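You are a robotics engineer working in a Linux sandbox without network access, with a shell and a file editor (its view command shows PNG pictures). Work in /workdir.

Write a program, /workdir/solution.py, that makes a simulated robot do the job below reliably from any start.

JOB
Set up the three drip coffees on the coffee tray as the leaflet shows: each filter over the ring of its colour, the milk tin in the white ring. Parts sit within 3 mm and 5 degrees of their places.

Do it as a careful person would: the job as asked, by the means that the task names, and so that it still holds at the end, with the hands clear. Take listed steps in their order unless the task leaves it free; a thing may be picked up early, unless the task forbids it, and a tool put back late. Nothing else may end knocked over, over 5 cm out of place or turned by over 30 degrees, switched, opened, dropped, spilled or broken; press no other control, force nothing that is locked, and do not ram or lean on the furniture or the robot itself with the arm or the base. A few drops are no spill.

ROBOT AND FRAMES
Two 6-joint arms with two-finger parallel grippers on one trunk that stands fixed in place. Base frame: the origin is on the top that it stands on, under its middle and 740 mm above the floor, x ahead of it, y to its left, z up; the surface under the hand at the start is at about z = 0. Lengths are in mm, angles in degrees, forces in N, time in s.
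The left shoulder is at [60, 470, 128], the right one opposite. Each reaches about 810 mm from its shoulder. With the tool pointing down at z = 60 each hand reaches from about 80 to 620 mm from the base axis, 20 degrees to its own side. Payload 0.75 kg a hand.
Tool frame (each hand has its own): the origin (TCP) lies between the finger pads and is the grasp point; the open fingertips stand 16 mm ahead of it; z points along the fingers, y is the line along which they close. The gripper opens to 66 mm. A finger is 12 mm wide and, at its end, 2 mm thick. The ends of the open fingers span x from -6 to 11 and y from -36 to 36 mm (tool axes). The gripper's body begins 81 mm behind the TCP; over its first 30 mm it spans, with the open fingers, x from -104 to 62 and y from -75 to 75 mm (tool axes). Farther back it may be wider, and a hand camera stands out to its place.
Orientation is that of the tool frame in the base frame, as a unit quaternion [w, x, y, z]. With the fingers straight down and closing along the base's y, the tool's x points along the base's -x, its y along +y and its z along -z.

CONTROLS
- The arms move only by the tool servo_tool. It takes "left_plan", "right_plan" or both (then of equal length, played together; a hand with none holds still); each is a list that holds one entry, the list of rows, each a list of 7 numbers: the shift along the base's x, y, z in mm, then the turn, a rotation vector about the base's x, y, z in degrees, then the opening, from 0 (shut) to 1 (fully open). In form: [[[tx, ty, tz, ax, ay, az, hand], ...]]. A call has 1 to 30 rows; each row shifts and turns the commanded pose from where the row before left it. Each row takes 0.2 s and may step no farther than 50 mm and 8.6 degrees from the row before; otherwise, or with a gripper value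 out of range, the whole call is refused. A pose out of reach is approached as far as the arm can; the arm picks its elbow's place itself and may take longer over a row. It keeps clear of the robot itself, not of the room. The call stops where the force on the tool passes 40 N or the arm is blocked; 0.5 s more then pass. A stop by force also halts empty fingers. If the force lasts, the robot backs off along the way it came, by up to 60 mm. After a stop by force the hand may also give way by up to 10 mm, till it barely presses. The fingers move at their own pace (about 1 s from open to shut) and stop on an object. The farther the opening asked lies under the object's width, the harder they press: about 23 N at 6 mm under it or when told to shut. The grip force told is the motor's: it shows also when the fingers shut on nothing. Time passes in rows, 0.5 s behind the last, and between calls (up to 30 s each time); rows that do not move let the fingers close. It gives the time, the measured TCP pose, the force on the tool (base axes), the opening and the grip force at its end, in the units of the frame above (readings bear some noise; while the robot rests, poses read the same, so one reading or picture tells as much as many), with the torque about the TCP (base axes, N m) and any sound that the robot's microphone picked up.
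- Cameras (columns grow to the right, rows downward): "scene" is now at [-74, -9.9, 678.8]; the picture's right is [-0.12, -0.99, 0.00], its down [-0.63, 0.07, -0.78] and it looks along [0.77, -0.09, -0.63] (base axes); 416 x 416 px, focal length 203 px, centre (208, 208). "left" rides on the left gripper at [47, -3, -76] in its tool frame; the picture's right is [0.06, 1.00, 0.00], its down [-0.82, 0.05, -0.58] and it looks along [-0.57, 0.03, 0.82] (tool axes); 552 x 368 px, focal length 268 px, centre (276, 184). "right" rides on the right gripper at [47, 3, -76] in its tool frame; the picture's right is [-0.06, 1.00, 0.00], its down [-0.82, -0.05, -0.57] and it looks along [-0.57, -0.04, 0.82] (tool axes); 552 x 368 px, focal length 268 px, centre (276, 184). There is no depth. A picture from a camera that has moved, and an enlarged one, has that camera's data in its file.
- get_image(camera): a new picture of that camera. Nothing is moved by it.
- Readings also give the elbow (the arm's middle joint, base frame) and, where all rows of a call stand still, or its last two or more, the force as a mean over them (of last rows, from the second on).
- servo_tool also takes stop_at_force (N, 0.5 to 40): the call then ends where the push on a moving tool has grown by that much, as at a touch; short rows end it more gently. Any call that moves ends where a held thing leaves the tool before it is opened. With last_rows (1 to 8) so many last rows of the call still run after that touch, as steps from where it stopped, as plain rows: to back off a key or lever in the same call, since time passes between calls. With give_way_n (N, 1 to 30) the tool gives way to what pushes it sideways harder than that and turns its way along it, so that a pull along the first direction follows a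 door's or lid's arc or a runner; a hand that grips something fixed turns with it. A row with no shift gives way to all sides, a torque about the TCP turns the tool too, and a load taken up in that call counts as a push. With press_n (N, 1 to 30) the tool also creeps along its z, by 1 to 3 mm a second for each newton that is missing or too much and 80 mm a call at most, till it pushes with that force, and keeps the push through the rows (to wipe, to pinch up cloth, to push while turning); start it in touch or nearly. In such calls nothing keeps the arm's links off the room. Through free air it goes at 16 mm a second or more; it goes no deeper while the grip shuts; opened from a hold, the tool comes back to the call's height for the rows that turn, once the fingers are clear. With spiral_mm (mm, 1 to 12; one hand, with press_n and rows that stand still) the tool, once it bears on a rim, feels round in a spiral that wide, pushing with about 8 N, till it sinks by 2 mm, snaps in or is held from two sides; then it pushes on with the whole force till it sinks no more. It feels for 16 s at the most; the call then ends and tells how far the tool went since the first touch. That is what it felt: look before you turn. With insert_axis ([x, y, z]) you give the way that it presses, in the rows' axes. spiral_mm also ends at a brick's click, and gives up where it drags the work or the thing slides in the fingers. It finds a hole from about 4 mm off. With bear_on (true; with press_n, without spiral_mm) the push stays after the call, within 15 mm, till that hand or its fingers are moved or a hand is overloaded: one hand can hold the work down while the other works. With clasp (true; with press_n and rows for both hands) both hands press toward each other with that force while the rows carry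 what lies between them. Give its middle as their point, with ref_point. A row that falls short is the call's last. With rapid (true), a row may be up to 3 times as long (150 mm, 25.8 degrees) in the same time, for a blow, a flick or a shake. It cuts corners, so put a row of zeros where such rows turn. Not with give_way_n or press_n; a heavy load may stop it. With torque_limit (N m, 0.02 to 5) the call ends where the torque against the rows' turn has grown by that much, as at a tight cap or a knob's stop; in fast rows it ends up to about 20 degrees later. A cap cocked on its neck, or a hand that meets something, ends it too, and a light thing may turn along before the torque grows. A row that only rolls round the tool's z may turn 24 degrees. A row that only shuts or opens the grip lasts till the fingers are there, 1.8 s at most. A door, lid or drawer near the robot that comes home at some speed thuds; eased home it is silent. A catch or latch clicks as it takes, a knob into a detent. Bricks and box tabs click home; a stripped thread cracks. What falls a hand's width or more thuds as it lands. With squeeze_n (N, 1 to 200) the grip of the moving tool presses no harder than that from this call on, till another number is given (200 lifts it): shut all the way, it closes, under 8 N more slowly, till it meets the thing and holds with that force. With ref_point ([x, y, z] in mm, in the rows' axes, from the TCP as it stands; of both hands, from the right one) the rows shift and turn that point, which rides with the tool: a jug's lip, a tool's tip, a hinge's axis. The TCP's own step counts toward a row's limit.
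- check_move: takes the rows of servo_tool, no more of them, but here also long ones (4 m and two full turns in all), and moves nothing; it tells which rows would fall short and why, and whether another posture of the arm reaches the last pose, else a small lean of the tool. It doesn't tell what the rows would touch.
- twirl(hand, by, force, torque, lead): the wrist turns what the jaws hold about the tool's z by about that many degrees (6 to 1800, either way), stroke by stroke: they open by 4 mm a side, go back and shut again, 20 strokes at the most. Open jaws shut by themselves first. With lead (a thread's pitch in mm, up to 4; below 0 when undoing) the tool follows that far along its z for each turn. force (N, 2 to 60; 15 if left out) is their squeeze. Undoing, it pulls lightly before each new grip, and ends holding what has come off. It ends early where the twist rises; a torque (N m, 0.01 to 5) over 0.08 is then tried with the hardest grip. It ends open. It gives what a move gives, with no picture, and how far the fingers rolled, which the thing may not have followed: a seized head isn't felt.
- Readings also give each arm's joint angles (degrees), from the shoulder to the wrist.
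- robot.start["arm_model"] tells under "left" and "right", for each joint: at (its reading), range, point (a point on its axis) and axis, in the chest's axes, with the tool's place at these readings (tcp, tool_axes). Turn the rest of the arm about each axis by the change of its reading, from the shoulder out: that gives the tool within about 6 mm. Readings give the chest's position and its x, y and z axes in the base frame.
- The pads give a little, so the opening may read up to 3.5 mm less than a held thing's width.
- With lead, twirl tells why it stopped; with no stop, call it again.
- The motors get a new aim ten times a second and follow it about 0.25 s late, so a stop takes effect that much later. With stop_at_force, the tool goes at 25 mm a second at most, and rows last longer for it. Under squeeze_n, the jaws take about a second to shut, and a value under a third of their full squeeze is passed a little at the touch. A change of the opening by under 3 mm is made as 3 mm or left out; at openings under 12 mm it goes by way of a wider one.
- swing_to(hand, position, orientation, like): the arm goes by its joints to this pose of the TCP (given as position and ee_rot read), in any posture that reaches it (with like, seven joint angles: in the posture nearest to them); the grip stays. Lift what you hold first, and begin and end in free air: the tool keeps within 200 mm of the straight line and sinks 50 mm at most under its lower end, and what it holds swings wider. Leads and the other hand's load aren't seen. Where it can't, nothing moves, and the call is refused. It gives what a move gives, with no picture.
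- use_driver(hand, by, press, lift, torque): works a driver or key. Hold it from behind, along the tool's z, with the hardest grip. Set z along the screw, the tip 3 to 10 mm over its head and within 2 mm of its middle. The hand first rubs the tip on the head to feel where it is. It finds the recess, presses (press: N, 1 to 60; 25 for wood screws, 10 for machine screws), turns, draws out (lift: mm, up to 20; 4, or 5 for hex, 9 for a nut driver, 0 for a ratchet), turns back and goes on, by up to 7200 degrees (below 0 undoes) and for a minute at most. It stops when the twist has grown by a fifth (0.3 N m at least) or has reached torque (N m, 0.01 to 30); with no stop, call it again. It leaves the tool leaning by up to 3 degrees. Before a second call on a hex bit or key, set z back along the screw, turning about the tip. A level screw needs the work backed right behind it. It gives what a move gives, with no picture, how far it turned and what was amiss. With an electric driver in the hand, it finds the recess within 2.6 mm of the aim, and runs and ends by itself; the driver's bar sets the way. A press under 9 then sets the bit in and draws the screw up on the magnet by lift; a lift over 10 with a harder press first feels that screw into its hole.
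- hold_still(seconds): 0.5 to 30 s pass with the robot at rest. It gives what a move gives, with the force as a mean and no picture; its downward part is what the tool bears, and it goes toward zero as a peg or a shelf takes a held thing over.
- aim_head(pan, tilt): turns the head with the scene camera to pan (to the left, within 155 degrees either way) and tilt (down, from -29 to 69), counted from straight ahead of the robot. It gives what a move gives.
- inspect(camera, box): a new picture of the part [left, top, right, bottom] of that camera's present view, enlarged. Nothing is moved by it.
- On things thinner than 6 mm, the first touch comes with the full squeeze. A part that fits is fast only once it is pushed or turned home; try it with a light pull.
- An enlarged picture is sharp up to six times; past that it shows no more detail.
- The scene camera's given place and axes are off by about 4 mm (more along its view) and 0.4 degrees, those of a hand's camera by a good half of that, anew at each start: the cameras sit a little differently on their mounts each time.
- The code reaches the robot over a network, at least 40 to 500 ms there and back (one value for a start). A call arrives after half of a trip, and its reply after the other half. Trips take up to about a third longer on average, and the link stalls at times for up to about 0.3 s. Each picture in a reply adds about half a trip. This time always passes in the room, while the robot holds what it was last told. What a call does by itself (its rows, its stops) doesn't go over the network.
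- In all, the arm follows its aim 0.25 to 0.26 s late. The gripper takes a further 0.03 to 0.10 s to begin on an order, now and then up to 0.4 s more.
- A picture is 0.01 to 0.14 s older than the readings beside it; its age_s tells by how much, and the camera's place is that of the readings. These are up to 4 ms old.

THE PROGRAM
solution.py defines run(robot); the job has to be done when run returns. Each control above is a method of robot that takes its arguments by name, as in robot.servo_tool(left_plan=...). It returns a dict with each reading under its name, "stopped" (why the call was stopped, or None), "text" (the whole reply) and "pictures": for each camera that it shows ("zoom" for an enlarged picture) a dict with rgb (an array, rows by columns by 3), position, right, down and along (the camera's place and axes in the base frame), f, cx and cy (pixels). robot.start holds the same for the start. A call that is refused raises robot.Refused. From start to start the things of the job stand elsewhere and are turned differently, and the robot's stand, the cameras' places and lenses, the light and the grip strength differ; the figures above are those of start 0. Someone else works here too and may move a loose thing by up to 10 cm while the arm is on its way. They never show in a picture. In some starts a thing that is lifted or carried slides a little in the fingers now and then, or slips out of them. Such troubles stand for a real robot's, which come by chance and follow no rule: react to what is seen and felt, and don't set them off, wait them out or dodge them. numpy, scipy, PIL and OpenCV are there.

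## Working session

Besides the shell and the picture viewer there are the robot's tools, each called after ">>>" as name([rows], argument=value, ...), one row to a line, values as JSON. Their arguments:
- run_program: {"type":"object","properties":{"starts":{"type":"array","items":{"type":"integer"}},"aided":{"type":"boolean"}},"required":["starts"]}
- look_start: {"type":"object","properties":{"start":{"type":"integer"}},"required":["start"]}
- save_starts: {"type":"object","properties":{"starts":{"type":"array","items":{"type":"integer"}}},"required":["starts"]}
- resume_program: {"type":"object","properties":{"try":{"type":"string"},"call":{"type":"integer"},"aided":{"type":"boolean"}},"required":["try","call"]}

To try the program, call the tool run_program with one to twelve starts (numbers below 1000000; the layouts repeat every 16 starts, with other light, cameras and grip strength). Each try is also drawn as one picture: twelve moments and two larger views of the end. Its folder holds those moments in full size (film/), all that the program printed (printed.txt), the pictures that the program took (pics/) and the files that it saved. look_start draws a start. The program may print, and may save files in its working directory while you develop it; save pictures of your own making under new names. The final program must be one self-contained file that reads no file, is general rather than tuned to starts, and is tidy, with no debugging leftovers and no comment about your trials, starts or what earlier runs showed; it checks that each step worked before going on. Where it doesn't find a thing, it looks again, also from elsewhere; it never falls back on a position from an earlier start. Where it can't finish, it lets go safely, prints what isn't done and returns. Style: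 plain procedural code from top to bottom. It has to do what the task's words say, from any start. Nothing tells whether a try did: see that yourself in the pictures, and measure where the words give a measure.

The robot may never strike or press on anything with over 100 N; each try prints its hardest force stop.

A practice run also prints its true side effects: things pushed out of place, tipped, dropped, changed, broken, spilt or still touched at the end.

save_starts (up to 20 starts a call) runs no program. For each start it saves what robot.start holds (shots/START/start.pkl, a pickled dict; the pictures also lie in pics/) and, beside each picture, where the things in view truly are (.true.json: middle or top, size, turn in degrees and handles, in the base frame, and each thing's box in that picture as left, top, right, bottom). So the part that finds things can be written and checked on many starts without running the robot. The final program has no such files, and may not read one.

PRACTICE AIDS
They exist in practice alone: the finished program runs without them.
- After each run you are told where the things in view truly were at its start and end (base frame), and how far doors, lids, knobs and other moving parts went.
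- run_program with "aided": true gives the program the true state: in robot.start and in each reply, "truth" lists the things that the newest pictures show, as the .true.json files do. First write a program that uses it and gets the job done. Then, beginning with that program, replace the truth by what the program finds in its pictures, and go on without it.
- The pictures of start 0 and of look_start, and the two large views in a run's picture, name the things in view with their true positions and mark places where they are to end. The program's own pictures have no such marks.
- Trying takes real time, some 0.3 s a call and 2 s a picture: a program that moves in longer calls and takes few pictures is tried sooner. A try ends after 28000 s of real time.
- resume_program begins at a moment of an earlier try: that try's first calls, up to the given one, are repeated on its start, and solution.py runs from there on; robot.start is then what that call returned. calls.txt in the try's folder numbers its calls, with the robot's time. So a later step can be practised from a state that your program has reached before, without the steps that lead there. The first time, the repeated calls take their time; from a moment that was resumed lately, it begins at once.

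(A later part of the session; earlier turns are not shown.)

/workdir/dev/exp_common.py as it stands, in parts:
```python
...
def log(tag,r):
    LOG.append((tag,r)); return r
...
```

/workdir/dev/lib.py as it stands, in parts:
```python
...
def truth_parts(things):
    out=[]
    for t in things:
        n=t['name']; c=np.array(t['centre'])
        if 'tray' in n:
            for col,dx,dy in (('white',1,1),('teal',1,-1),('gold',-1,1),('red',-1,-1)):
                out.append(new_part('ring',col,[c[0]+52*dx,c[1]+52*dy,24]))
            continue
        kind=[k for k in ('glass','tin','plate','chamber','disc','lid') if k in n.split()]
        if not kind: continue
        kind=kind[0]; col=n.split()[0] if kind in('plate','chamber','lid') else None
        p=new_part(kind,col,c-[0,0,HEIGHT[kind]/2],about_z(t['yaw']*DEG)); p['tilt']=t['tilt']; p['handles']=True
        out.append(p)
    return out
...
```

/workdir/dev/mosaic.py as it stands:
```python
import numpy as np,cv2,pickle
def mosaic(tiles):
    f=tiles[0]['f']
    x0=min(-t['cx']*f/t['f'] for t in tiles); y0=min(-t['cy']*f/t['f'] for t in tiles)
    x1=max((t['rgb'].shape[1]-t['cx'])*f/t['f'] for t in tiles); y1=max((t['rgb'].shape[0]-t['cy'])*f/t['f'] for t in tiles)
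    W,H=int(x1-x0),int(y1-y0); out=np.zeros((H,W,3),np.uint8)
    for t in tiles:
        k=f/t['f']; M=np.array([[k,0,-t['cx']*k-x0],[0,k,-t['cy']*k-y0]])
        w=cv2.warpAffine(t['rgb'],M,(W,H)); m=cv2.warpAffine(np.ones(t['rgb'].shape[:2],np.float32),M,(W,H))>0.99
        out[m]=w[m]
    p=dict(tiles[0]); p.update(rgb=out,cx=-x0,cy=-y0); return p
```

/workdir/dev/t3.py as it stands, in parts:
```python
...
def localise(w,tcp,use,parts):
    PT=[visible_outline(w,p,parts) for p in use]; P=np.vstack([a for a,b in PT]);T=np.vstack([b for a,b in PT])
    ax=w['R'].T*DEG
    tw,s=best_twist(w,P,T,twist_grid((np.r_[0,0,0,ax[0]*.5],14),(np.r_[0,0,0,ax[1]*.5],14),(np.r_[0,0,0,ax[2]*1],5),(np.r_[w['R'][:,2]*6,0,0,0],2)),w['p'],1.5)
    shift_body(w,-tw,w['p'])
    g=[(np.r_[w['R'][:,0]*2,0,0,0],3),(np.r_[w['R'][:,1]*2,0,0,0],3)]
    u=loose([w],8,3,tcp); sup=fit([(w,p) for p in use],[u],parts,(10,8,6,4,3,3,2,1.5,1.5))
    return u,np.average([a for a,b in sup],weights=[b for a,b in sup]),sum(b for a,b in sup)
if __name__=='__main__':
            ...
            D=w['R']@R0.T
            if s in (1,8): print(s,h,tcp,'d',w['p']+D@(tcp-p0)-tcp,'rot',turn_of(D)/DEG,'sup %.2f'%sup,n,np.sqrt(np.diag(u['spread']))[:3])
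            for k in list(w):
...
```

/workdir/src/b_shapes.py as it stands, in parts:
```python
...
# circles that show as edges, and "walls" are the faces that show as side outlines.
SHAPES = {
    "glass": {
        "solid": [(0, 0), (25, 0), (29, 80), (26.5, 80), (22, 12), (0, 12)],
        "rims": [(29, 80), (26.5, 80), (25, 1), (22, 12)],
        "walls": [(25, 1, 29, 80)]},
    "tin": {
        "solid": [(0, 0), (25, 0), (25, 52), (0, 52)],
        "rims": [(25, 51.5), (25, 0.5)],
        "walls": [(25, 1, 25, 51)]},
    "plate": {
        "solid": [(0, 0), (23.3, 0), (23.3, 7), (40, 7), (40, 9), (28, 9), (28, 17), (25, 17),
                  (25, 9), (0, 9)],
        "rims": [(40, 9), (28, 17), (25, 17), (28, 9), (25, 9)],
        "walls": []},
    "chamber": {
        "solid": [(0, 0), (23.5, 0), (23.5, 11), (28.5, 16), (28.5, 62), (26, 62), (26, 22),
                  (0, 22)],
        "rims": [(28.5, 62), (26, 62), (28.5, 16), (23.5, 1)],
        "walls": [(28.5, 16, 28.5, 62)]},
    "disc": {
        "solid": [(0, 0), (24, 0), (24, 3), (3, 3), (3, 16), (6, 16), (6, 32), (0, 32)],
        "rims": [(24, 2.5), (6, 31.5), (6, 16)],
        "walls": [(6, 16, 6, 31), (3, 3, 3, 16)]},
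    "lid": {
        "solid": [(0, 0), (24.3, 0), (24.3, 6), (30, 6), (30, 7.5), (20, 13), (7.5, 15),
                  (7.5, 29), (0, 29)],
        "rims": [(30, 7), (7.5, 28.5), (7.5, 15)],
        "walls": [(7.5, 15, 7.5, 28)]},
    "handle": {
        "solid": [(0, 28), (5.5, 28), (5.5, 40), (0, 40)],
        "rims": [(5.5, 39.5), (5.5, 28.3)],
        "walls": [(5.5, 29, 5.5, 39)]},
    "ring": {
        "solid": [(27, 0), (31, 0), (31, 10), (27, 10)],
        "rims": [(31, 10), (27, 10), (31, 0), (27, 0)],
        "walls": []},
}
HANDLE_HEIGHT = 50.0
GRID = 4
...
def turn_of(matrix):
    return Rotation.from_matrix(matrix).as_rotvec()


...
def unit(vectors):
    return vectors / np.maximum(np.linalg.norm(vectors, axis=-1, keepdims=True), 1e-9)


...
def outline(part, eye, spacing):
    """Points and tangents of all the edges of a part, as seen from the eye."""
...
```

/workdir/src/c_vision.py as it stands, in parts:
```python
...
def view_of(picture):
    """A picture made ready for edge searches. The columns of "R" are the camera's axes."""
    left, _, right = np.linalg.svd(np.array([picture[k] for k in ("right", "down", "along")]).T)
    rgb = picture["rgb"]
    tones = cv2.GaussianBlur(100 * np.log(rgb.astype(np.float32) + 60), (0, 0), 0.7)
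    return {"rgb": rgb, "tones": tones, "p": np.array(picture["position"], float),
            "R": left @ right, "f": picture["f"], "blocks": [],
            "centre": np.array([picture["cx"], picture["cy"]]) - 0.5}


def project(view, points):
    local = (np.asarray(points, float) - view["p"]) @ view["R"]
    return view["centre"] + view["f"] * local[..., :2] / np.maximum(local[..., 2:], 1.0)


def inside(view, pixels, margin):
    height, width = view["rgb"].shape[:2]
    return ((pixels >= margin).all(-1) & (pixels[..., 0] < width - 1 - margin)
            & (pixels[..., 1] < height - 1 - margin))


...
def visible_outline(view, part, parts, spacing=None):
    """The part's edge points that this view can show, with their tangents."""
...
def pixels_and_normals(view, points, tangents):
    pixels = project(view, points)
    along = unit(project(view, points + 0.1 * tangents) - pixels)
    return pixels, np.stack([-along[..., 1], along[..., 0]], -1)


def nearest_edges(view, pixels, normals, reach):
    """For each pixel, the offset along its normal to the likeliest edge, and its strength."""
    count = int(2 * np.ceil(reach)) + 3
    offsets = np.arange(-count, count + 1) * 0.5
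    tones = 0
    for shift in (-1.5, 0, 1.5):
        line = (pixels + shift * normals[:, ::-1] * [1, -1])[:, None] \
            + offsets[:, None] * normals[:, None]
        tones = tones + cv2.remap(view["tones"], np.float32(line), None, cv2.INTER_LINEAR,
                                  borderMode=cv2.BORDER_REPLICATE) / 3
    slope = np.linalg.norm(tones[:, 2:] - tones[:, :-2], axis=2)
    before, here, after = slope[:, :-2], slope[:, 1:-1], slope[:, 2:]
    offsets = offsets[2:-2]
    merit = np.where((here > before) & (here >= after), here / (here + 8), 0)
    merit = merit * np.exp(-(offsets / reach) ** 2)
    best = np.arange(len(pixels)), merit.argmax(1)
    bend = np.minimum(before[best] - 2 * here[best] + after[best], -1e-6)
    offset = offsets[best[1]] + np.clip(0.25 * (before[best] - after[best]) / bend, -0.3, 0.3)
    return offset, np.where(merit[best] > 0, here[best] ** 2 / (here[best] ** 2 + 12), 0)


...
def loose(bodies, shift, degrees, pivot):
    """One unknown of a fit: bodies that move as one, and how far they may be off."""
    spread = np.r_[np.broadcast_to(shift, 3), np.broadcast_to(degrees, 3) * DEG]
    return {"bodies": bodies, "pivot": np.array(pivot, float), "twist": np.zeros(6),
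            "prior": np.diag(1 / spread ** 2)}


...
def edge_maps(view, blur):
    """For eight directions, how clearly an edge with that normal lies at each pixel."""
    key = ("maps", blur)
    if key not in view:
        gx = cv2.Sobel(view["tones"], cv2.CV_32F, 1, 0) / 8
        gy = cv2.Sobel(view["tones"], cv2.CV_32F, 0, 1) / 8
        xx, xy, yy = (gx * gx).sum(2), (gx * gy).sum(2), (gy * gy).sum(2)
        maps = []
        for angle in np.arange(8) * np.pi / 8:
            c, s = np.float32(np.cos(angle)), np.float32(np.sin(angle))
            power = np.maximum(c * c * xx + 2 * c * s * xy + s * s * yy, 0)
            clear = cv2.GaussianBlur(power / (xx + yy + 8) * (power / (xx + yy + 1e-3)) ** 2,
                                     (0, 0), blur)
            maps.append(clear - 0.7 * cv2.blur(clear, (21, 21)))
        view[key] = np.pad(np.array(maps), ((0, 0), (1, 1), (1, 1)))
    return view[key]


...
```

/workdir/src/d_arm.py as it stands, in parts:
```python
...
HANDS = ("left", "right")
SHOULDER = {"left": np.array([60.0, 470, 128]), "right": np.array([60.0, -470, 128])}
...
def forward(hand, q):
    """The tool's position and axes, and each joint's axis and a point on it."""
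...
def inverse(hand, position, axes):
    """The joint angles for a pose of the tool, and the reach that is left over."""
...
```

```bash
cd /workdir; python3 - <<'EOF'
s=open('dev/t3.py').read()
s=s.replace("    ax=w['R'].T*DEG\n","    if len(P)<30: return {'spread':np.eye(6)*100},0,0\n    ax=w['R'].T*DEG\n").replace("weights=[b for a,b in sup]","weights=[b+1e-6 for a,b in sup]").replace("if s in (1,8)","if 0")
open('dev/t3.py','w').write(s)
EOF
python3 dev/t3.py | tail -8
cat > dev/t4.py <<'EOF'
# profile refinement: per sighting pose free (truth prior), shared circle (r,z)
exec(open('dev/lib.py').read())
from collections import defaultdict
import copy
O=[o for o in pickle.load(open('/tmp/loc.pkl','rb')) if o['sup']>0.6 and o['n']>350]
for o in O: o['view']['tones']=o['view']['tones'].astype(np.float32)
print(len(O))
kinds=['glass','tin','plate','chamber','disc','lid','ring','handle']
for it in range(3):
    keys=[(k,i) for k in kinds for i in range(len(SHAPES[k]['rims']))]+[(k,'w%d'%i) for k in kinds for i in range(len(SHAPES[k]['walls']))]
    index={}
    for j,(k,i) in enumerate(keys):
        if isinstance(i,int): index[(k,)+tuple(SHAPES[k]['rims'][i])]=j
        else: index[(k,SHAPES[k]['walls'][int(i[1:])][0],-1)]=j
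    n=2*len(keys); H=np.zeros((n,n)); g=np.zeros(n); stat=defaultdict(list)
    for o in O:
        w=o['view']; use=o['use']
        un=[loose([w],5,2,o['tcp'])]+[loose([p],[.5,.5,.02],[.01,.01,1],p['p']) for p in use]
        keep=[(p['p'].copy(),p['R'].copy()) for p in use]
        fit([(w,p) for p in use],un,o['parts'],(2,1.5,1.5))
        m=6*len(un); A=[];b=[];W=[]
        for k,p in enumerate(use):
            P,T=visible_outline(w,p,o['parts'])
            if len(P)<10 or np.linalg.norm(p['p']-w['p'])>330: continue
            cur=[p['_curves'][i] for i in p['_idx']]
            px,nn=pixels_and_normals(w,P,T); e,s=nearest_edges(w,px,nn,1.5)
            d=(P-w['p'])@w['R'][:,2]; J=np.c_[w['f']*nn,-np.sum(nn*(px-w['centre']),1)]@w['R'].T/d[:,None]
            row=np.zeros((len(P),m+n)); row[:,:6]=-np.c_[J,np.cross(P-un[0]['pivot'],J)]; row[:,6+6*k:12+6*k]=np.c_[J,np.cross(P-p['p'],J)]
            for i,c in enumerate(cur):
                if c[0]=='handle': hub=p['p']+HANDLE_HEIGHT*p['R'][:,2]; a=p['R'][:,0]*np.sign((P[i]-hub)@p['R'][:,0]); rel=P[i]-hub
                else: a=p['R'][:,2]; rel=P[i]-p['p']
                rad=unit(rel-(rel@a)*a); j=index[c]; row[i,m+2*j]=J[i]@rad; row[i,m+2*j+1]=J[i]@a*(c[2]!=-1); stat[j].append(s[i]*(abs(e[i])<1))
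            A.append(row);b.append(e);W.append(s/(1+(e/.8)**2)**2)
        for p,(a,b_) in zip(use,keep): p['p'],p['R']=a,b_
        if not A: continue
        A=np.vstack(A);b=np.hstack(b);W=np.hstack(W); HH=A.T@(A*W[:,None]); gg=A.T@(W*b)
        for k,u in enumerate(un): HH[6*k:6*k+6,6*k:6*k+6]+=u['prior']; gg[6*k:6*k+6]-=u['prior']@u['twist']
        S=np.linalg.solve(HH[:m,:m],np.c_[HH[:m,m:],gg[:m]]); H+=HH[m:,m:]-HH[m:,:m]@S[:,:-1]; g+=gg[m:]-HH[m:,:m]@S[:,-1]
    x=np.linalg.solve(H+np.eye(n)*2,g)*1.3
    for j,(k,i) in enumerate(keys):
        if isinstance(i,int): r,z=SHAPES[k]['rims'][i]; SHAPES[k]['rims'][i]=(round(r+x[2*j],2),round(z+x[2*j+1],2)); v=SHAPES[k]['rims'][i]
        else: a=SHAPES[k]['walls'][int(i[1:])]; v=SHAPES[k]['walls'][int(i[1:])]=(round(a[0]+x[2*j],2),a[1],round(a[2]+x[2*j],2),a[3])
        if it==2: print(k,i,np.array(v),x[2*j:2*j+2],'n',len(stat[j]),'sup %.2f'%np.mean(stat[j] or [0]))
EOF
time python3 dev/t4.py
```

```text
[0.77 0.71 0.78 0.84 0.72 0.74 0.63 0.63 0.68 0.62 0.68 0.61 0.7  0.77 0.55 0.69 0.69 0.82 0.77 0.8  0.89 0.69 0.77 0.69 0.67 0.77 0.54 0.56 0.   0.65 0.62 0.64 0.56 0.61 0.81 0.76 0.75 0.82 0.8
 0.8  0.73 0.75 0.73 0.66 0.66 0.87 0.66 0.67 0.43 0.6  0.65 0.82 0.76 0.74 0.85 0.75 0.78 0.66 0.75 0.74 0.67 0.7  0.83 0.75 0.75 0.59 0.7  0.65 0.77 0.71 0.75 0.66 0.69 0.71 0.56 0.64 0.62 0.6
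 0.75 0.71 0.77 0.83 0.72 0.78 0.74 0.83 0.75 0.77 0.84 0.7  0.73 0.57 0.66 0.67 0.73 0.67 0.94 0.71 0.75 0.56 0.66 0.64 0.64 0.58 0.68 0.86 0.69 0.7  0.55 0.68 0.68 0.57 0.86 0.93 0.75 0.76 0.62
 0.62 0.71 0.79 0.75 0.77 0.83 0.6  0.72 0.61 0.69 0.7  0.58 0.78 0.93 0.83 0.79 0.51 0.71 0.75]
95
glass 0 [28.95 80.25] [-0.01  0.  ] n 883 sup 0.69
glass 1 [25.95 80.14] [-0.09  0.18] n 796 sup 0.69
glass 2 [24.67  1.81] [-0.    0.05] n 867 sup 0.52
glass 3 [21.75 10.2 ] [ 0.03 -0.26] n 765 sup 0.66
tin 0 [25.  51.5] [0. 0.] n 0 sup 0.00
tin 1 [25.   0.5] [0. 0.] n 0 sup 0.00
plate 0 [40.04  7.58] [-0.05 -0.22] n 1560 sup 0.98
plate 1 [27.91 16.59] [ 0.01 -0.05] n 1718 sup 0.58
plate 2 [25.32 16.59] [ 0.03 -0.01] n 1574 sup 0.86
plate 3 [28.04  8.81] [-0.01 -0.15] n 894 sup 0.90
plate 4 [24.88  8.19] [0. 0.] n 0 sup 0.00
chamber 0 [28.44 62.  ] [ 0.   -0.03] n 1661 sup 0.83
chamber 1 [26.   62.46] [0.01 0.01] n 1496 sup 0.79
chamber 2 [28.18 15.59] [-0.02 -0.07] n 597 sup 0.88
chamber 3 [23.21  1.7 ] [-0.06 -0.08] n 285 sup 0.86
disc 0 [24.13  3.27] [-0.   -0.05] n 719 sup 0.96
disc 1 [ 5.54 32.16] [-0.03 -0.  ] n 151 sup 0.90
disc 2 [ 6.37 16.3 ] [0.05 0.02] n 117 sup 0.88
lid 0 [29.64  7.51] [0.   0.26] n 505 sup 0.98
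lid 1 [ 7.57 28.09] [ 0.04 -0.24] n 105 sup 0.53
lid 2 [ 7.43 14.19] [0. 0.] n 0 sup 0.00
ring 0 [31.26 10.04] [ 0.   -0.03] n 5334 sup 0.96
ring 1 [25.94  9.06] [-0.12 -0.08] n 4459 sup 0.96
ring 2 [30.94 -1.67] [-0.01 -0.17] n 2199 sup 0.86
ring 3 [26.58 -2.45] [-0.35 -0.08] n 2527 sup 0.81
handle 0 [ 5.02 39.29] [-0.05  0.02] n 254 sup 0.90
handle 1 [ 4.7  28.26] [-0.27  0.04] n 148 sup 0.67
glass w0 [24.84  1.   28.84 80.  ] [-0.  0.] n 746 sup 0.86
tin w0 [25.  1. 25. 51.] [0. 0.] n 0 sup 0.00
chamber w0 [28.26 16.   28.26 62.  ] [-0.  0.] n 727 sup 0.91
disc w0 [ 6.38 16.    6.38 31.  ] [0.02 0.  ] n 117 sup 0.94
disc w1 [ 2.86  3.    2.86 16.  ] [-0.03  0.  ] n 60 sup 0.88
lid w0 [ 7.48 15.    7.48 28.  ] [0. 0.] n 64 sup 0.99
handle w0 [ 5.22 29.    5.22 39.  ] [0. 0.] n 0 sup 0.00
real	0m25.832s
user	0m50.586s
sys	0m0.260s
```

```bash
cd /workdir; cat > dev/t5.py <<'EOF'
exec(open('dev/lib.py').read())
O=[o for o in pickle.load(open('/tmp/loc.pkl','rb')) if o['sup']>0.6 and o['n']>350]
ims=[]
for kind,col in (('ring','red'),('ring','white'),('ring','gold'),('plate',None),('chamber',None),('glass',None)):
    best=[]
    for o in O:
        w=o['view']
        if o['start'] in (1,): continue
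        for p in o['use']:
            if p['kind']==kind and col in (None,p['colour']):
                P,T=visible_outline(w,p,o['parts'],3); P0,_=outline(p,w['p'],3); w2=dict(w,blocks=[]); P1,_=visible_outline(w2,p,[],3)
                c=project(w,p['p']+[0,0,HEIGHT[kind]/2])
                if len(P)>.97*len(P1)>20 and inside(w,c,55): best.append((np.linalg.norm(p['p']-w['p']),id(p),o,p))
    _,_,o,p=sorted(best)[0]; w=o['view']; c=project(w,p['p']+[0,0,HEIGHT[kind]/2]); print(kind,o['start'],sorted(best)[0][0])
    k=4 if kind in('ring','plate') else 3
    M=np.array([[k,0,275-k*c[0]],[0,k,225-k*c[1]]]); ims.append(cv2.warpAffine(np.uint8(255*(w['rgb'][:,:,::-1]/255.)**.7),M,(550,450),flags=cv2.INTER_CUBIC)[::-1,::-1])
cv2.imwrite('viz/a.png',np.vstack([np.hstack(ims[:3]),np.hstack(ims[3:])]))
EOF
python3 dev/t5.py
```

```text
ring 4 202.87659303836807
ring 7 242.7654077922168
ring 0 308.75560203462896
plate 2 268.8136506234363
chamber 13 223.11854295703262
glass 10 231.73978326157396
```

View /workdir/viz/a.png

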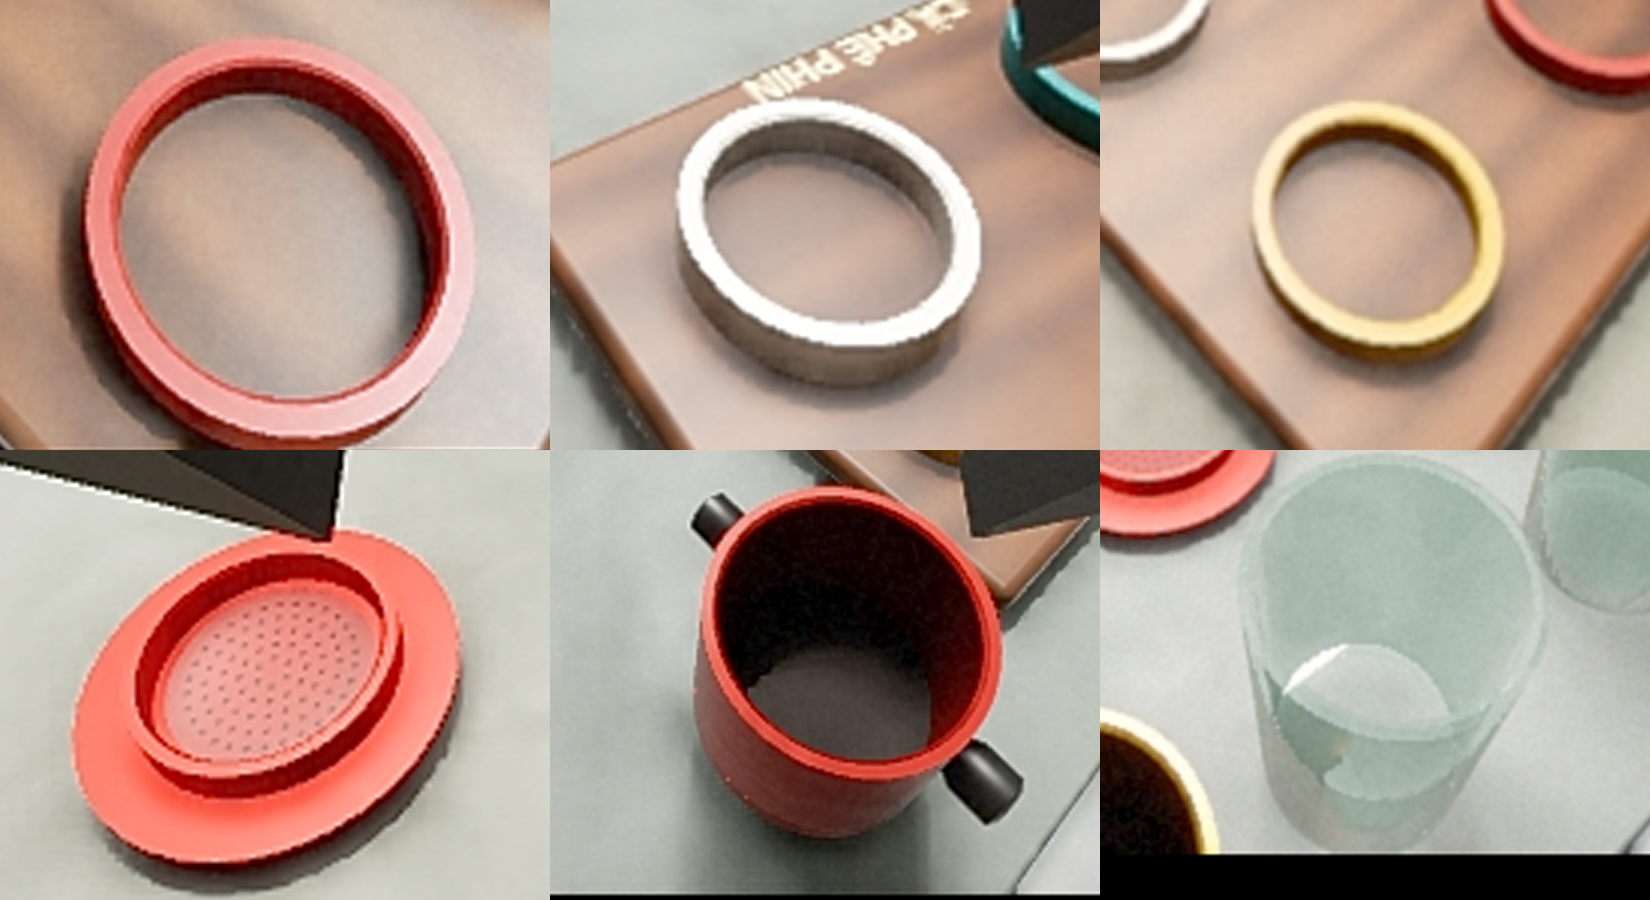

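```bash
cd /workdir; python3 - <<'EOF'
s=open('src/c_vision.py').read()
s=s.replace("tones = cv2.GaussianBlur(100 * np.log(rgb.astype(np.float32) + 60), (0, 0), 0.7)","tones = cv2.GaussianBlur(rgb.astype(np.float32), (0, 0), 0.6)")
s=s.replace("""    slope = np.linalg.norm(tones[:, 2:] - tones[:, :-2], axis=2)
""","""    slope = np.linalg.norm(tones[:, 2:] - tones[:, :-2], axis=2)
    slope *= 100 / (tones.mean((1, 2))[:, None] + 60)
""")
s=s.replace("""        gx = cv2.Sobel(view["tones"], cv2.CV_32F, 1, 0) / 8
        gy = cv2.Sobel(view["tones"], cv2.CV_32F, 0, 1) / 8
""","""        tones = 100 * np.log(view["tones"] + 60)
        gx, gy = cv2.Sobel(tones, cv2.CV_32F, 1, 0) / 8, cv2.Sobel(tones, cv2.CV_32F, 0, 1) / 8
""")
open('src/c_vision.py','w').write(s)
s=open('src/b_shapes.py').read()
a=s.index('SHAPES = {'); b=s.index('HANDLE_HEIGHT')
s=s[:a]+'''SHAPES = {
    "glass": {
        "solid": [(0, 0), (24.8, 0), (29, 80), (26, 80), (21.8, 10), (0, 10)],
        "rims": [(29, 80), (26, 80), (24.7, 1.5), (21.8, 10)],
        "walls": [(24.8, 1.5, 28.9, 80)]},
    "tin": {
        "solid": [(0, 0), (25, 0), (25, 52), (0, 52)],
        "rims": [(24.7, 51.7), (24.8, 0.8)],
        "walls": [(24.7, 2, 24.7, 50)]},
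    "plate": {
        "solid": [(0, 0), (23.3, 0), (23.3, 6.5), (40, 6.5), (40, 8), (28, 8.5), (28, 17),
                  (25.3, 17), (25.3, 8.5), (0, 8.5)],
        "rims": [(40, 7.6), (28, 16.7), (25.3, 16.7), (28, 8.6), (25.3, 8.6)],
        "walls": []},
    "chamber": {
        "solid": [(0, 0), (23.4, 0), (23.4, 11), (28.4, 16), (28.4, 62), (26, 62), (26, 22),
                  (0, 22)],
        "rims": [(28.4, 62), (26, 61.8), (28.3, 15.8), (23.3, 1.5)],
        "walls": [(28.3, 16, 28.3, 62)]},
    "disc": {
        "solid": [(0, 0), (24, 0), (24, 3), (3, 3), (3, 16), (6.2, 16), (6.2, 32), (0, 32)],
        "rims": [(24, 3), (5.7, 32), (6.2, 16.3)],
        "walls": [(6.2, 16, 6.2, 31), (2.9, 3, 2.9, 16)]},
    "lid": {
        "solid": [(0, 0), (24.3, 0), (24.3, 6), (29.8, 6), (29.8, 7.5), (20, 12.5), (7.5, 15),
                  (7.5, 29), (0, 29)],
        "rims": [(29.8, 7.2), (7.4, 28.4), (7.5, 15.2)],
        "walls": [(7.5, 15, 7.5, 28)]},
    "handle": {
        "solid": [(0, 28), (5.3, 28), (5.3, 40), (0, 40)],
        "rims": [(5.1, 39.4), (5.2, 28.3)],
        "walls": [(5.3, 29, 5.3, 39)]},
    "ring": {
        "solid": [(26.2, 0), (31.2, 0), (31.2, 12), (26.2, 12)],
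        "rims": [(31.2, 12), (26.2, 11.2), (31.2, 0.2), (26.2, 0.2)],
        "walls": []},
}
'''+s[b:]
open('src/b_shapes.py','w').write(s)
EOF
sed -i 's/52\*dy,24/52*dy,22/' dev/lib.py
python3 dev/t3.py >/dev/null; python3 dev/t4.py
```

```text
102
glass 0 [28.97 79.89] [-0.01 -0.04] n 899 sup 0.71
glass 1 [25.94 79.89] [-0.   -0.04] n 811 sup 0.73
glass 2 [24.69  1.55] [ 0.01 -0.03] n 875 sup 0.53
glass 3 [21.78  9.84] [ 0.   -0.04] n 775 sup 0.69
tin 0 [24.7 51.7] [0. 0.] n 0 sup 0.00
tin 1 [24.8  0.8] [0. 0.] n 0 sup 0.00
plate 0 [40.07  7.54] [ 0.   -0.05] n 2768 sup 0.98
plate 1 [27.92 16.45] [-0.01 -0.07] n 1948 sup 0.54
plate 2 [25.34 16.42] [ 0.01 -0.06] n 1775 sup 0.90
plate 3 [28.02  8.39] [ 0.   -0.05] n 979 sup 0.92
plate 4 [25.41  6.94] [0. 0.] n 0 sup 0.00
chamber 0 [28.49 61.76] [ 0.   -0.04] n 1723 sup 0.91
chamber 1 [26.1  62.11] [ 0.   -0.02] n 1556 sup 0.82
chamber 2 [28.32 15.54] [ 0.01 -0.03] n 736 sup 0.90
chamber 3 [23.43  1.59] [ 0.03 -0.01] n 313 sup 0.85
disc 0 [24.14  3.04] [ 0.   -0.07] n 733 sup 0.96
disc 1 [ 5.56 31.96] [ 0.   -0.06] n 152 sup 0.90
disc 2 [ 6.42 16.22] [ 0.01 -0.06] n 119 sup 0.90
lid 0 [29.7   7.26] [-0.   -0.06] n 619 sup 0.98
lid 1 [ 7.43 28.08] [-0.07 -0.49] n 158 sup 0.47
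lid 2 [ 7.68 13.88] [0. 0.] n 0 sup 0.00
ring 0 [31.21 11.67] [-0.   -0.06] n 5924 sup 0.97
ring 1 [26.07 10.54] [ 0.   -0.08] n 3755 sup 0.94
ring 2 [30.97 -0.16] [-0.01 -0.09] n 2527 sup 0.84
ring 3 [26.27 -0.54] [ 0.02 -0.08] n 2660 sup 0.83
handle 0 [ 4.7  39.41] [-0.18  0.05] n 289 sup 0.92
handle 1 [ 4.71 28.38] [-0.11  0.03] n 220 sup 0.72
glass w0 [24.84  1.5  28.94 80.  ] [0.01 0.  ] n 717 sup 0.87
tin w0 [24.7  2.  24.7 50. ] [0. 0.] n 0 sup 0.00
chamber w0 [28.33 16.   28.33 62.  ] [0. 0.] n 751 sup 0.93
disc w0 [ 6.39 16.    6.39 31.  ] [0. 0.] n 117 sup 0.95
disc w1 [ 2.91  3.    2.91 16.  ] [0. 0.] n 63 sup 0.90
lid w0 [ 7.63 15.    7.63 28.  ] [-0.  0.] n 77 sup 1.00
handle w0 [ 5.23 29.    5.23 39.  ] [0. 0.] n 300 sup 0.98
```

```bash
cd /workdir; python3 - <<'EOF'
s=open('src/b_shapes.py').read()
s=s.replace('"rims": [(40, 7.6), (28, 16.7), (25.3, 16.7), (28, 8.6), (25.3, 8.6)]','"rims": [(40, 7.9), (27.9, 16.9), (25.3, 16.8), (28, 8.7)]')
s=s.replace('"rims": [(28.4, 62), (26, 61.8), (28.3, 15.8), (23.3, 1.5)]','"rims": [(28.5, 62), (26.1, 62), (28.3, 15.8), (23.4, 1.7)]')
s=s.replace('"rims": [(24, 3), (5.7, 32), (6.2, 16.3)]','"rims": [(24.1, 3), (5.6, 32), (6.4, 16.3)]').replace('(6.2, 16, 6.2, 31)','(6.4, 16, 6.4, 31)').replace('(6.2, 16), (6.2, 32)','(6.4, 16), (6.4, 32)')
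s=s.replace('"rims": [(29.8, 7.2), (7.4, 28.4), (7.5, 15.2)]','"rims": [(29.7, 7.4), (7.2, 28.6), (7.6, 14.6)]').replace('(20, 12.5), (7.5, 15),','(20, 12), (7.5, 14.5),')
s=s.replace('"rims": [(5.1, 39.4), (5.2, 28.3)]','"rims": [(4.8, 39.5), (5.1, 28.4)]')
s=s.replace('"rims": [(31.2, 12), (26.2, 11.2), (31.2, 0.2), (26.2, 0.2)]','"rims": [(31.2, 12), (26.1, 10.9), (31.1, 0.1), (26.2, 0)]')
open('src/b_shapes.py','w').write(s)
EOF
python3 dev/t3.py >/dev/null
cat > dev/t6.py <<'EOF'
exec(open('dev/lib.py').read())
O=[o for o in pickle.load(open('/tmp/loc.pkl','rb')) if o['sup']>0.6 and o['n']>300]
def basis(h,q,model):
    p,R,ax,pt=forward(h,q); cols=[];sig=[]
    J=np.c_[np.cross(ax,p-pt),ax].T
    for j in range(6): cols.append(J[:,j]*DEG); sig.append([1,1,1,2,2,3][j])
    for j in range(3): cols.append(np.r_[R[:,j],0,0,0]); sig.append(3)
    for j in range(2): cols.append(np.r_[0,0,0,R[:,j]*DEG]); sig.append(model.get('mrot',.3))
    if model.get('sag'):
        # gravity torque per joint ~ lever of masses
        elbow,wrist=pt[2],pt[3]; ms=[((SHOULDER[h]+elbow)/2,0.8),((elbow+wrist)/2,0.75),(wrist+R[:,2]*70,0.8)]
        for j,first in ((1,0),(2,1),(3,2),(4,2)):
            t=sum(m*np.cross(c-pt[j],-UP)@ax[j] for c,m in ms[first:])*9.81e-3
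            cols.append(J[:,j]*DEG*t); sig.append([0,.3,.5,2,2][j])
    if model.get('gain'):
        for j in range(6): cols.append(J[:,j]*DEG*(q[j]-[0,.4,1.2,0,1.3,0][j])); sig.append(model['gain'])
    if model.get('base'):
        for j in range(3): cols.append(np.r_[np.eye(3)[j],0,0,0]); sig.append(3)
        for j in range(2): e=np.eye(3)[j]; cols.append(np.r_[np.cross(e,p-SHOULDER[h]),e]*DEG); sig.append(.5)
    if model.get('len'):
        for d in (unit(pt[2]-pt[1]),unit(pt[3]-pt[2])): cols.append(np.r_[d,0,0,0]); sig.append(1.5)
    return np.array(cols).T,np.array(sig,float)
def data(o):
    w=o['view']; D=w['R']@o['R0'].T
    return np.r_[w['p']+D@(o['tcp']-o['p0'])-o['tcp'],turn_of(D)]
if __name__=='__main__':
  for model in ({},{'mrot':3},{'sag':1},{'gain':1},{'sag':1,'base':1},{'sag':1,'mrot':3},{'sag':1,'base':1,'len':1,'gain':1,'mrot':3}):
    res=[];X=[]
    for s in (0,1,2,4,7,8,10,13):
      for h in HANDS:
        G=[o for o in O if o['start']==s and o['hand']==h]
        if len(G)<6: continue
        B=[basis(h,inverse(h,o['tcp'],o['Rt'])[0],model) for o in G]; sig=B[0][1]
        N=[np.linalg.inv(o['spread']+np.diag([.4**2]*3+[(.1*DEG)**2]*3)) for o in G]
        def solve(idx):
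            H=np.diag(1/sig**2)+sum(B[i][0].T@N[i]@B[i][0] for i in idx); return np.linalg.solve(H,sum(B[i][0].T@N[i]@data(G[i]) for i in idx))
        for k in range(len(G)):
            x=solve([i for i in range(len(G)) if i!=k]); res.append(data(G[k])-B[k][0]@x)
        X.append(solve(range(len(G))))
    res=np.array(res)*[1,1,1,1/DEG,1/DEG,1/DEG]; print(model,len(res),'LOO med abs',np.median(abs(res),0),'rms',np.sqrt((res**2).mean(0)))
    if model=={'sag':1,'mrot':3}: print(np.array(X))
  for o in O:
    if o['start'] in (4,) : d=data(o); print(o['hand'],np.degrees(inverse(o['hand'],o['tcp'],o['Rt'])[0]).round(),d[:3],d[3:]/DEG,'tool',d[:3]@o['Rt'],d[3:]@o['Rt']/DEG)
EOF
python3 dev/t6.py
```

```text
{} 86 LOO med abs [0.56 0.5  0.25 0.06 0.08 0.04] rms [0.95 0.84 0.51 0.14 0.13 0.07]
{'mrot': 3} 86 LOO med abs [0.55 0.51 0.26 0.06 0.08 0.04] rms [0.95 0.85 0.5  0.14 0.13 0.07]
{'sag': 1} 86 LOO med abs [0.47 0.53 0.3  0.08 0.09 0.04] rms [0.8  0.87 0.49 0.13 0.12 0.07]
{'gain': 1} 86 LOO med abs [0.38 0.47 0.33 0.08 0.09 0.06] rms [0.66 0.78 0.48 0.13 0.12 0.11]
{'sag': 1, 'base': 1} 86 LOO med abs [0.19 0.24 0.17 0.03 0.04 0.02] rms [0.37 0.37 0.39 0.09 0.08 0.05]
{'sag': 1, 'mrot': 3} 86 LOO med abs [0.47 0.54 0.3  0.08 0.08 0.04] rms [0.8  0.87 0.49 0.14 0.13 0.07]
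[[ 0.56 -0.01 -0.24 -0.65  1.47  3.02  0.52 -1.3  -1.17 -0.13 -0.62  0.03 -0.04 -0.26 -0.14]
 [-0.43  0.12 -0.6   1.09  0.4  -3.04  2.44  0.02 -3.54  0.18  0.   -0.02  0.06  0.03  0.23]
 [ 0.8   0.2   0.36 -1.85 -0.45 -3.37 -1.49 -0.28 -2.33  0.03 -0.16 -0.01 -0.12  0.5  -0.28]
 [ 0.3  -0.56  0.08 -1.53 -0.88  0.33  1.51 -1.08 -3.83 -0.14 -0.8  -0.    0.13  0.48 -0.34]
 [ 0.62 -0.45  0.29 -1.14 -0.76 -1.21  3.34  0.48 -2.83 -0.04 -0.06  0.07  0.03  1.66 -0.71]
 [ 0.12 -1.58  0.71  1.13 -3.06 -1.41 -1.59 -0.46  0.35  0.23 -0.09  0.09  0.3   2.14 -0.55]
 [ 0.77 -0.15  0.51 -3.04 -0.6  -1.89  2.04 -0.15 -1.13 -0.05 -0.86 -0.04  0.07  0.65 -0.24]
 [ 0.48  1.94 -0.97 -2.66  3.42 -4.06 -1.16 -0.42 -2.14 -0.1   0.29 -0.06 -0.44 -0.05  0.57]
 [-0.95  0.43 -0.96  1.67  1.35 -1.23 -1.43 -3.1   5.39 -0.09 -0.09 -0.    0.06 -0.83  0.38]
 [-0.28  0.44 -0.78 -0.06  1.17 -5.68  3.34 -0.7  -0.69 -0.09  0.15  0.02  0.04 -1.01  0.25]
 [ 1.64  0.26  0.75 -4.1  -0.42 -1.7   0.32 -0.48 -3.34  0.45  0.02  0.05 -0.3   1.13 -1.09]]
{'sag': 1, 'base': 1, 'len': 1, 'gain': 1, 'mrot': 3} 86 LOO med abs [0.24 0.22 0.22 0.04 0.04 0.03] rms [0.4  0.37 0.41 0.09 0.09 0.05]
right [26.  5. 97.  0. 80.  2.] [ 1.21  5.39 -1.8 ] [ 2.14 -1.79  1.2 ] tool [-3.35  4.42  1.73] [-1.19 -2.51 -1.23]
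right [ 26.   5.  96.   0.  80. -68.] [ 0.16  7.05 -2.14] [ 2.17 -1.96  1.22] tool [-7.03 -0.73  2.07] [ 2.13 -1.99 -1.25]
right [ 34.   2. 101. -15.  74.  77.] [-1.3   4.88 -2.15] [ 2.14 -0.95  1.78] tool [4.52 2.96 0.98] [-2.62  0.6  -1.18]
right [46. 22. 75. -0. 75.  2.] [ 0.25  7.24 -0.41] [ 2.24 -1.15  1.3 ] tool [-5.12  5.01  1.15] [-0.98 -2.39 -1.16]
right [46. 17. 67. -0. 79.  1.] [-0.28  7.64  1.13] [ 2.01 -1.45  1.58] tool [-5.26  5.65  0.45] [-0.87 -2.44 -1.39]
right [39. 26. 68.  0. 62. -1.] [1.4  5.06 2.33] [ 1.75 -1.71  1.18] tool [-4.9   2.97 -0.41] [-0.69 -2.43 -0.99]
right [39. 25. 59.  0. 70. -1.] [1.08 5.98 3.41] [ 1.61 -1.76  1.42] tool [-5.71  3.9  -0.9 ] [-0.74 -2.38 -1.22]
right [52. 27. 60. -0. 66.  0.] [-0.11  7.48  2.31] [ 1.87 -1.4   1.37] tool [-6.24  4.69  0.57] [-0.67 -2.34 -1.2 ]
left [-46.  22.  74.   0.  74.  -1.] [0.84 2.26 3.91] [-0.74  1.23 -2.17] tool [ 0.37  2.22 -4.01] [1.71 0.35 1.93]
left [-46.  17.  67.   0.  79.  -1.] [0.65 2.45 3.76] [-0.44  1.03 -2.58] tool [ 0.1   2.2  -3.96] [1.75 0.43 2.16]
left [-39.  26.  69.  -0.  62.   1.] [0.62 4.16 3.96] [-0.39  0.59 -1.96] tool [ 0.47  3.59 -4.5 ] [1.4  0.2  1.53]
left [-39.  25.  58.  -0.  70.   1.] [0.2  3.01 4.33] [-0.06  0.55 -2.35] tool [-0.36  2.43 -4.66] [1.42 0.37 1.92]
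left [-52.  28.  60.   0.  66.  -0.] [1.4  3.61 3.4 ] [ 0.05  0.63 -2.24] tool [ 0.27  3.34 -3.92] [1.41 0.42 1.81]
```

```bash
cd /workdir; ls; wc -l src/*.py dev/*.py
```

```text
dev
pics
runs
shots
solution.py
src
start0
viz
   17 src/a_head.py
  148 src/b_shapes.py
  199 src/c_vision.py
   73 src/d_arm.py
   37 dev/exp_common.py
   14 dev/kin0.py
   32 dev/lib.py
   11 dev/mosaic.py
   38 dev/t1.py
   14 dev/t2.py
   35 dev/t3.py
   43 dev/t4.py
   17 dev/t5.py
   43 dev/t6.py
  721 total
```

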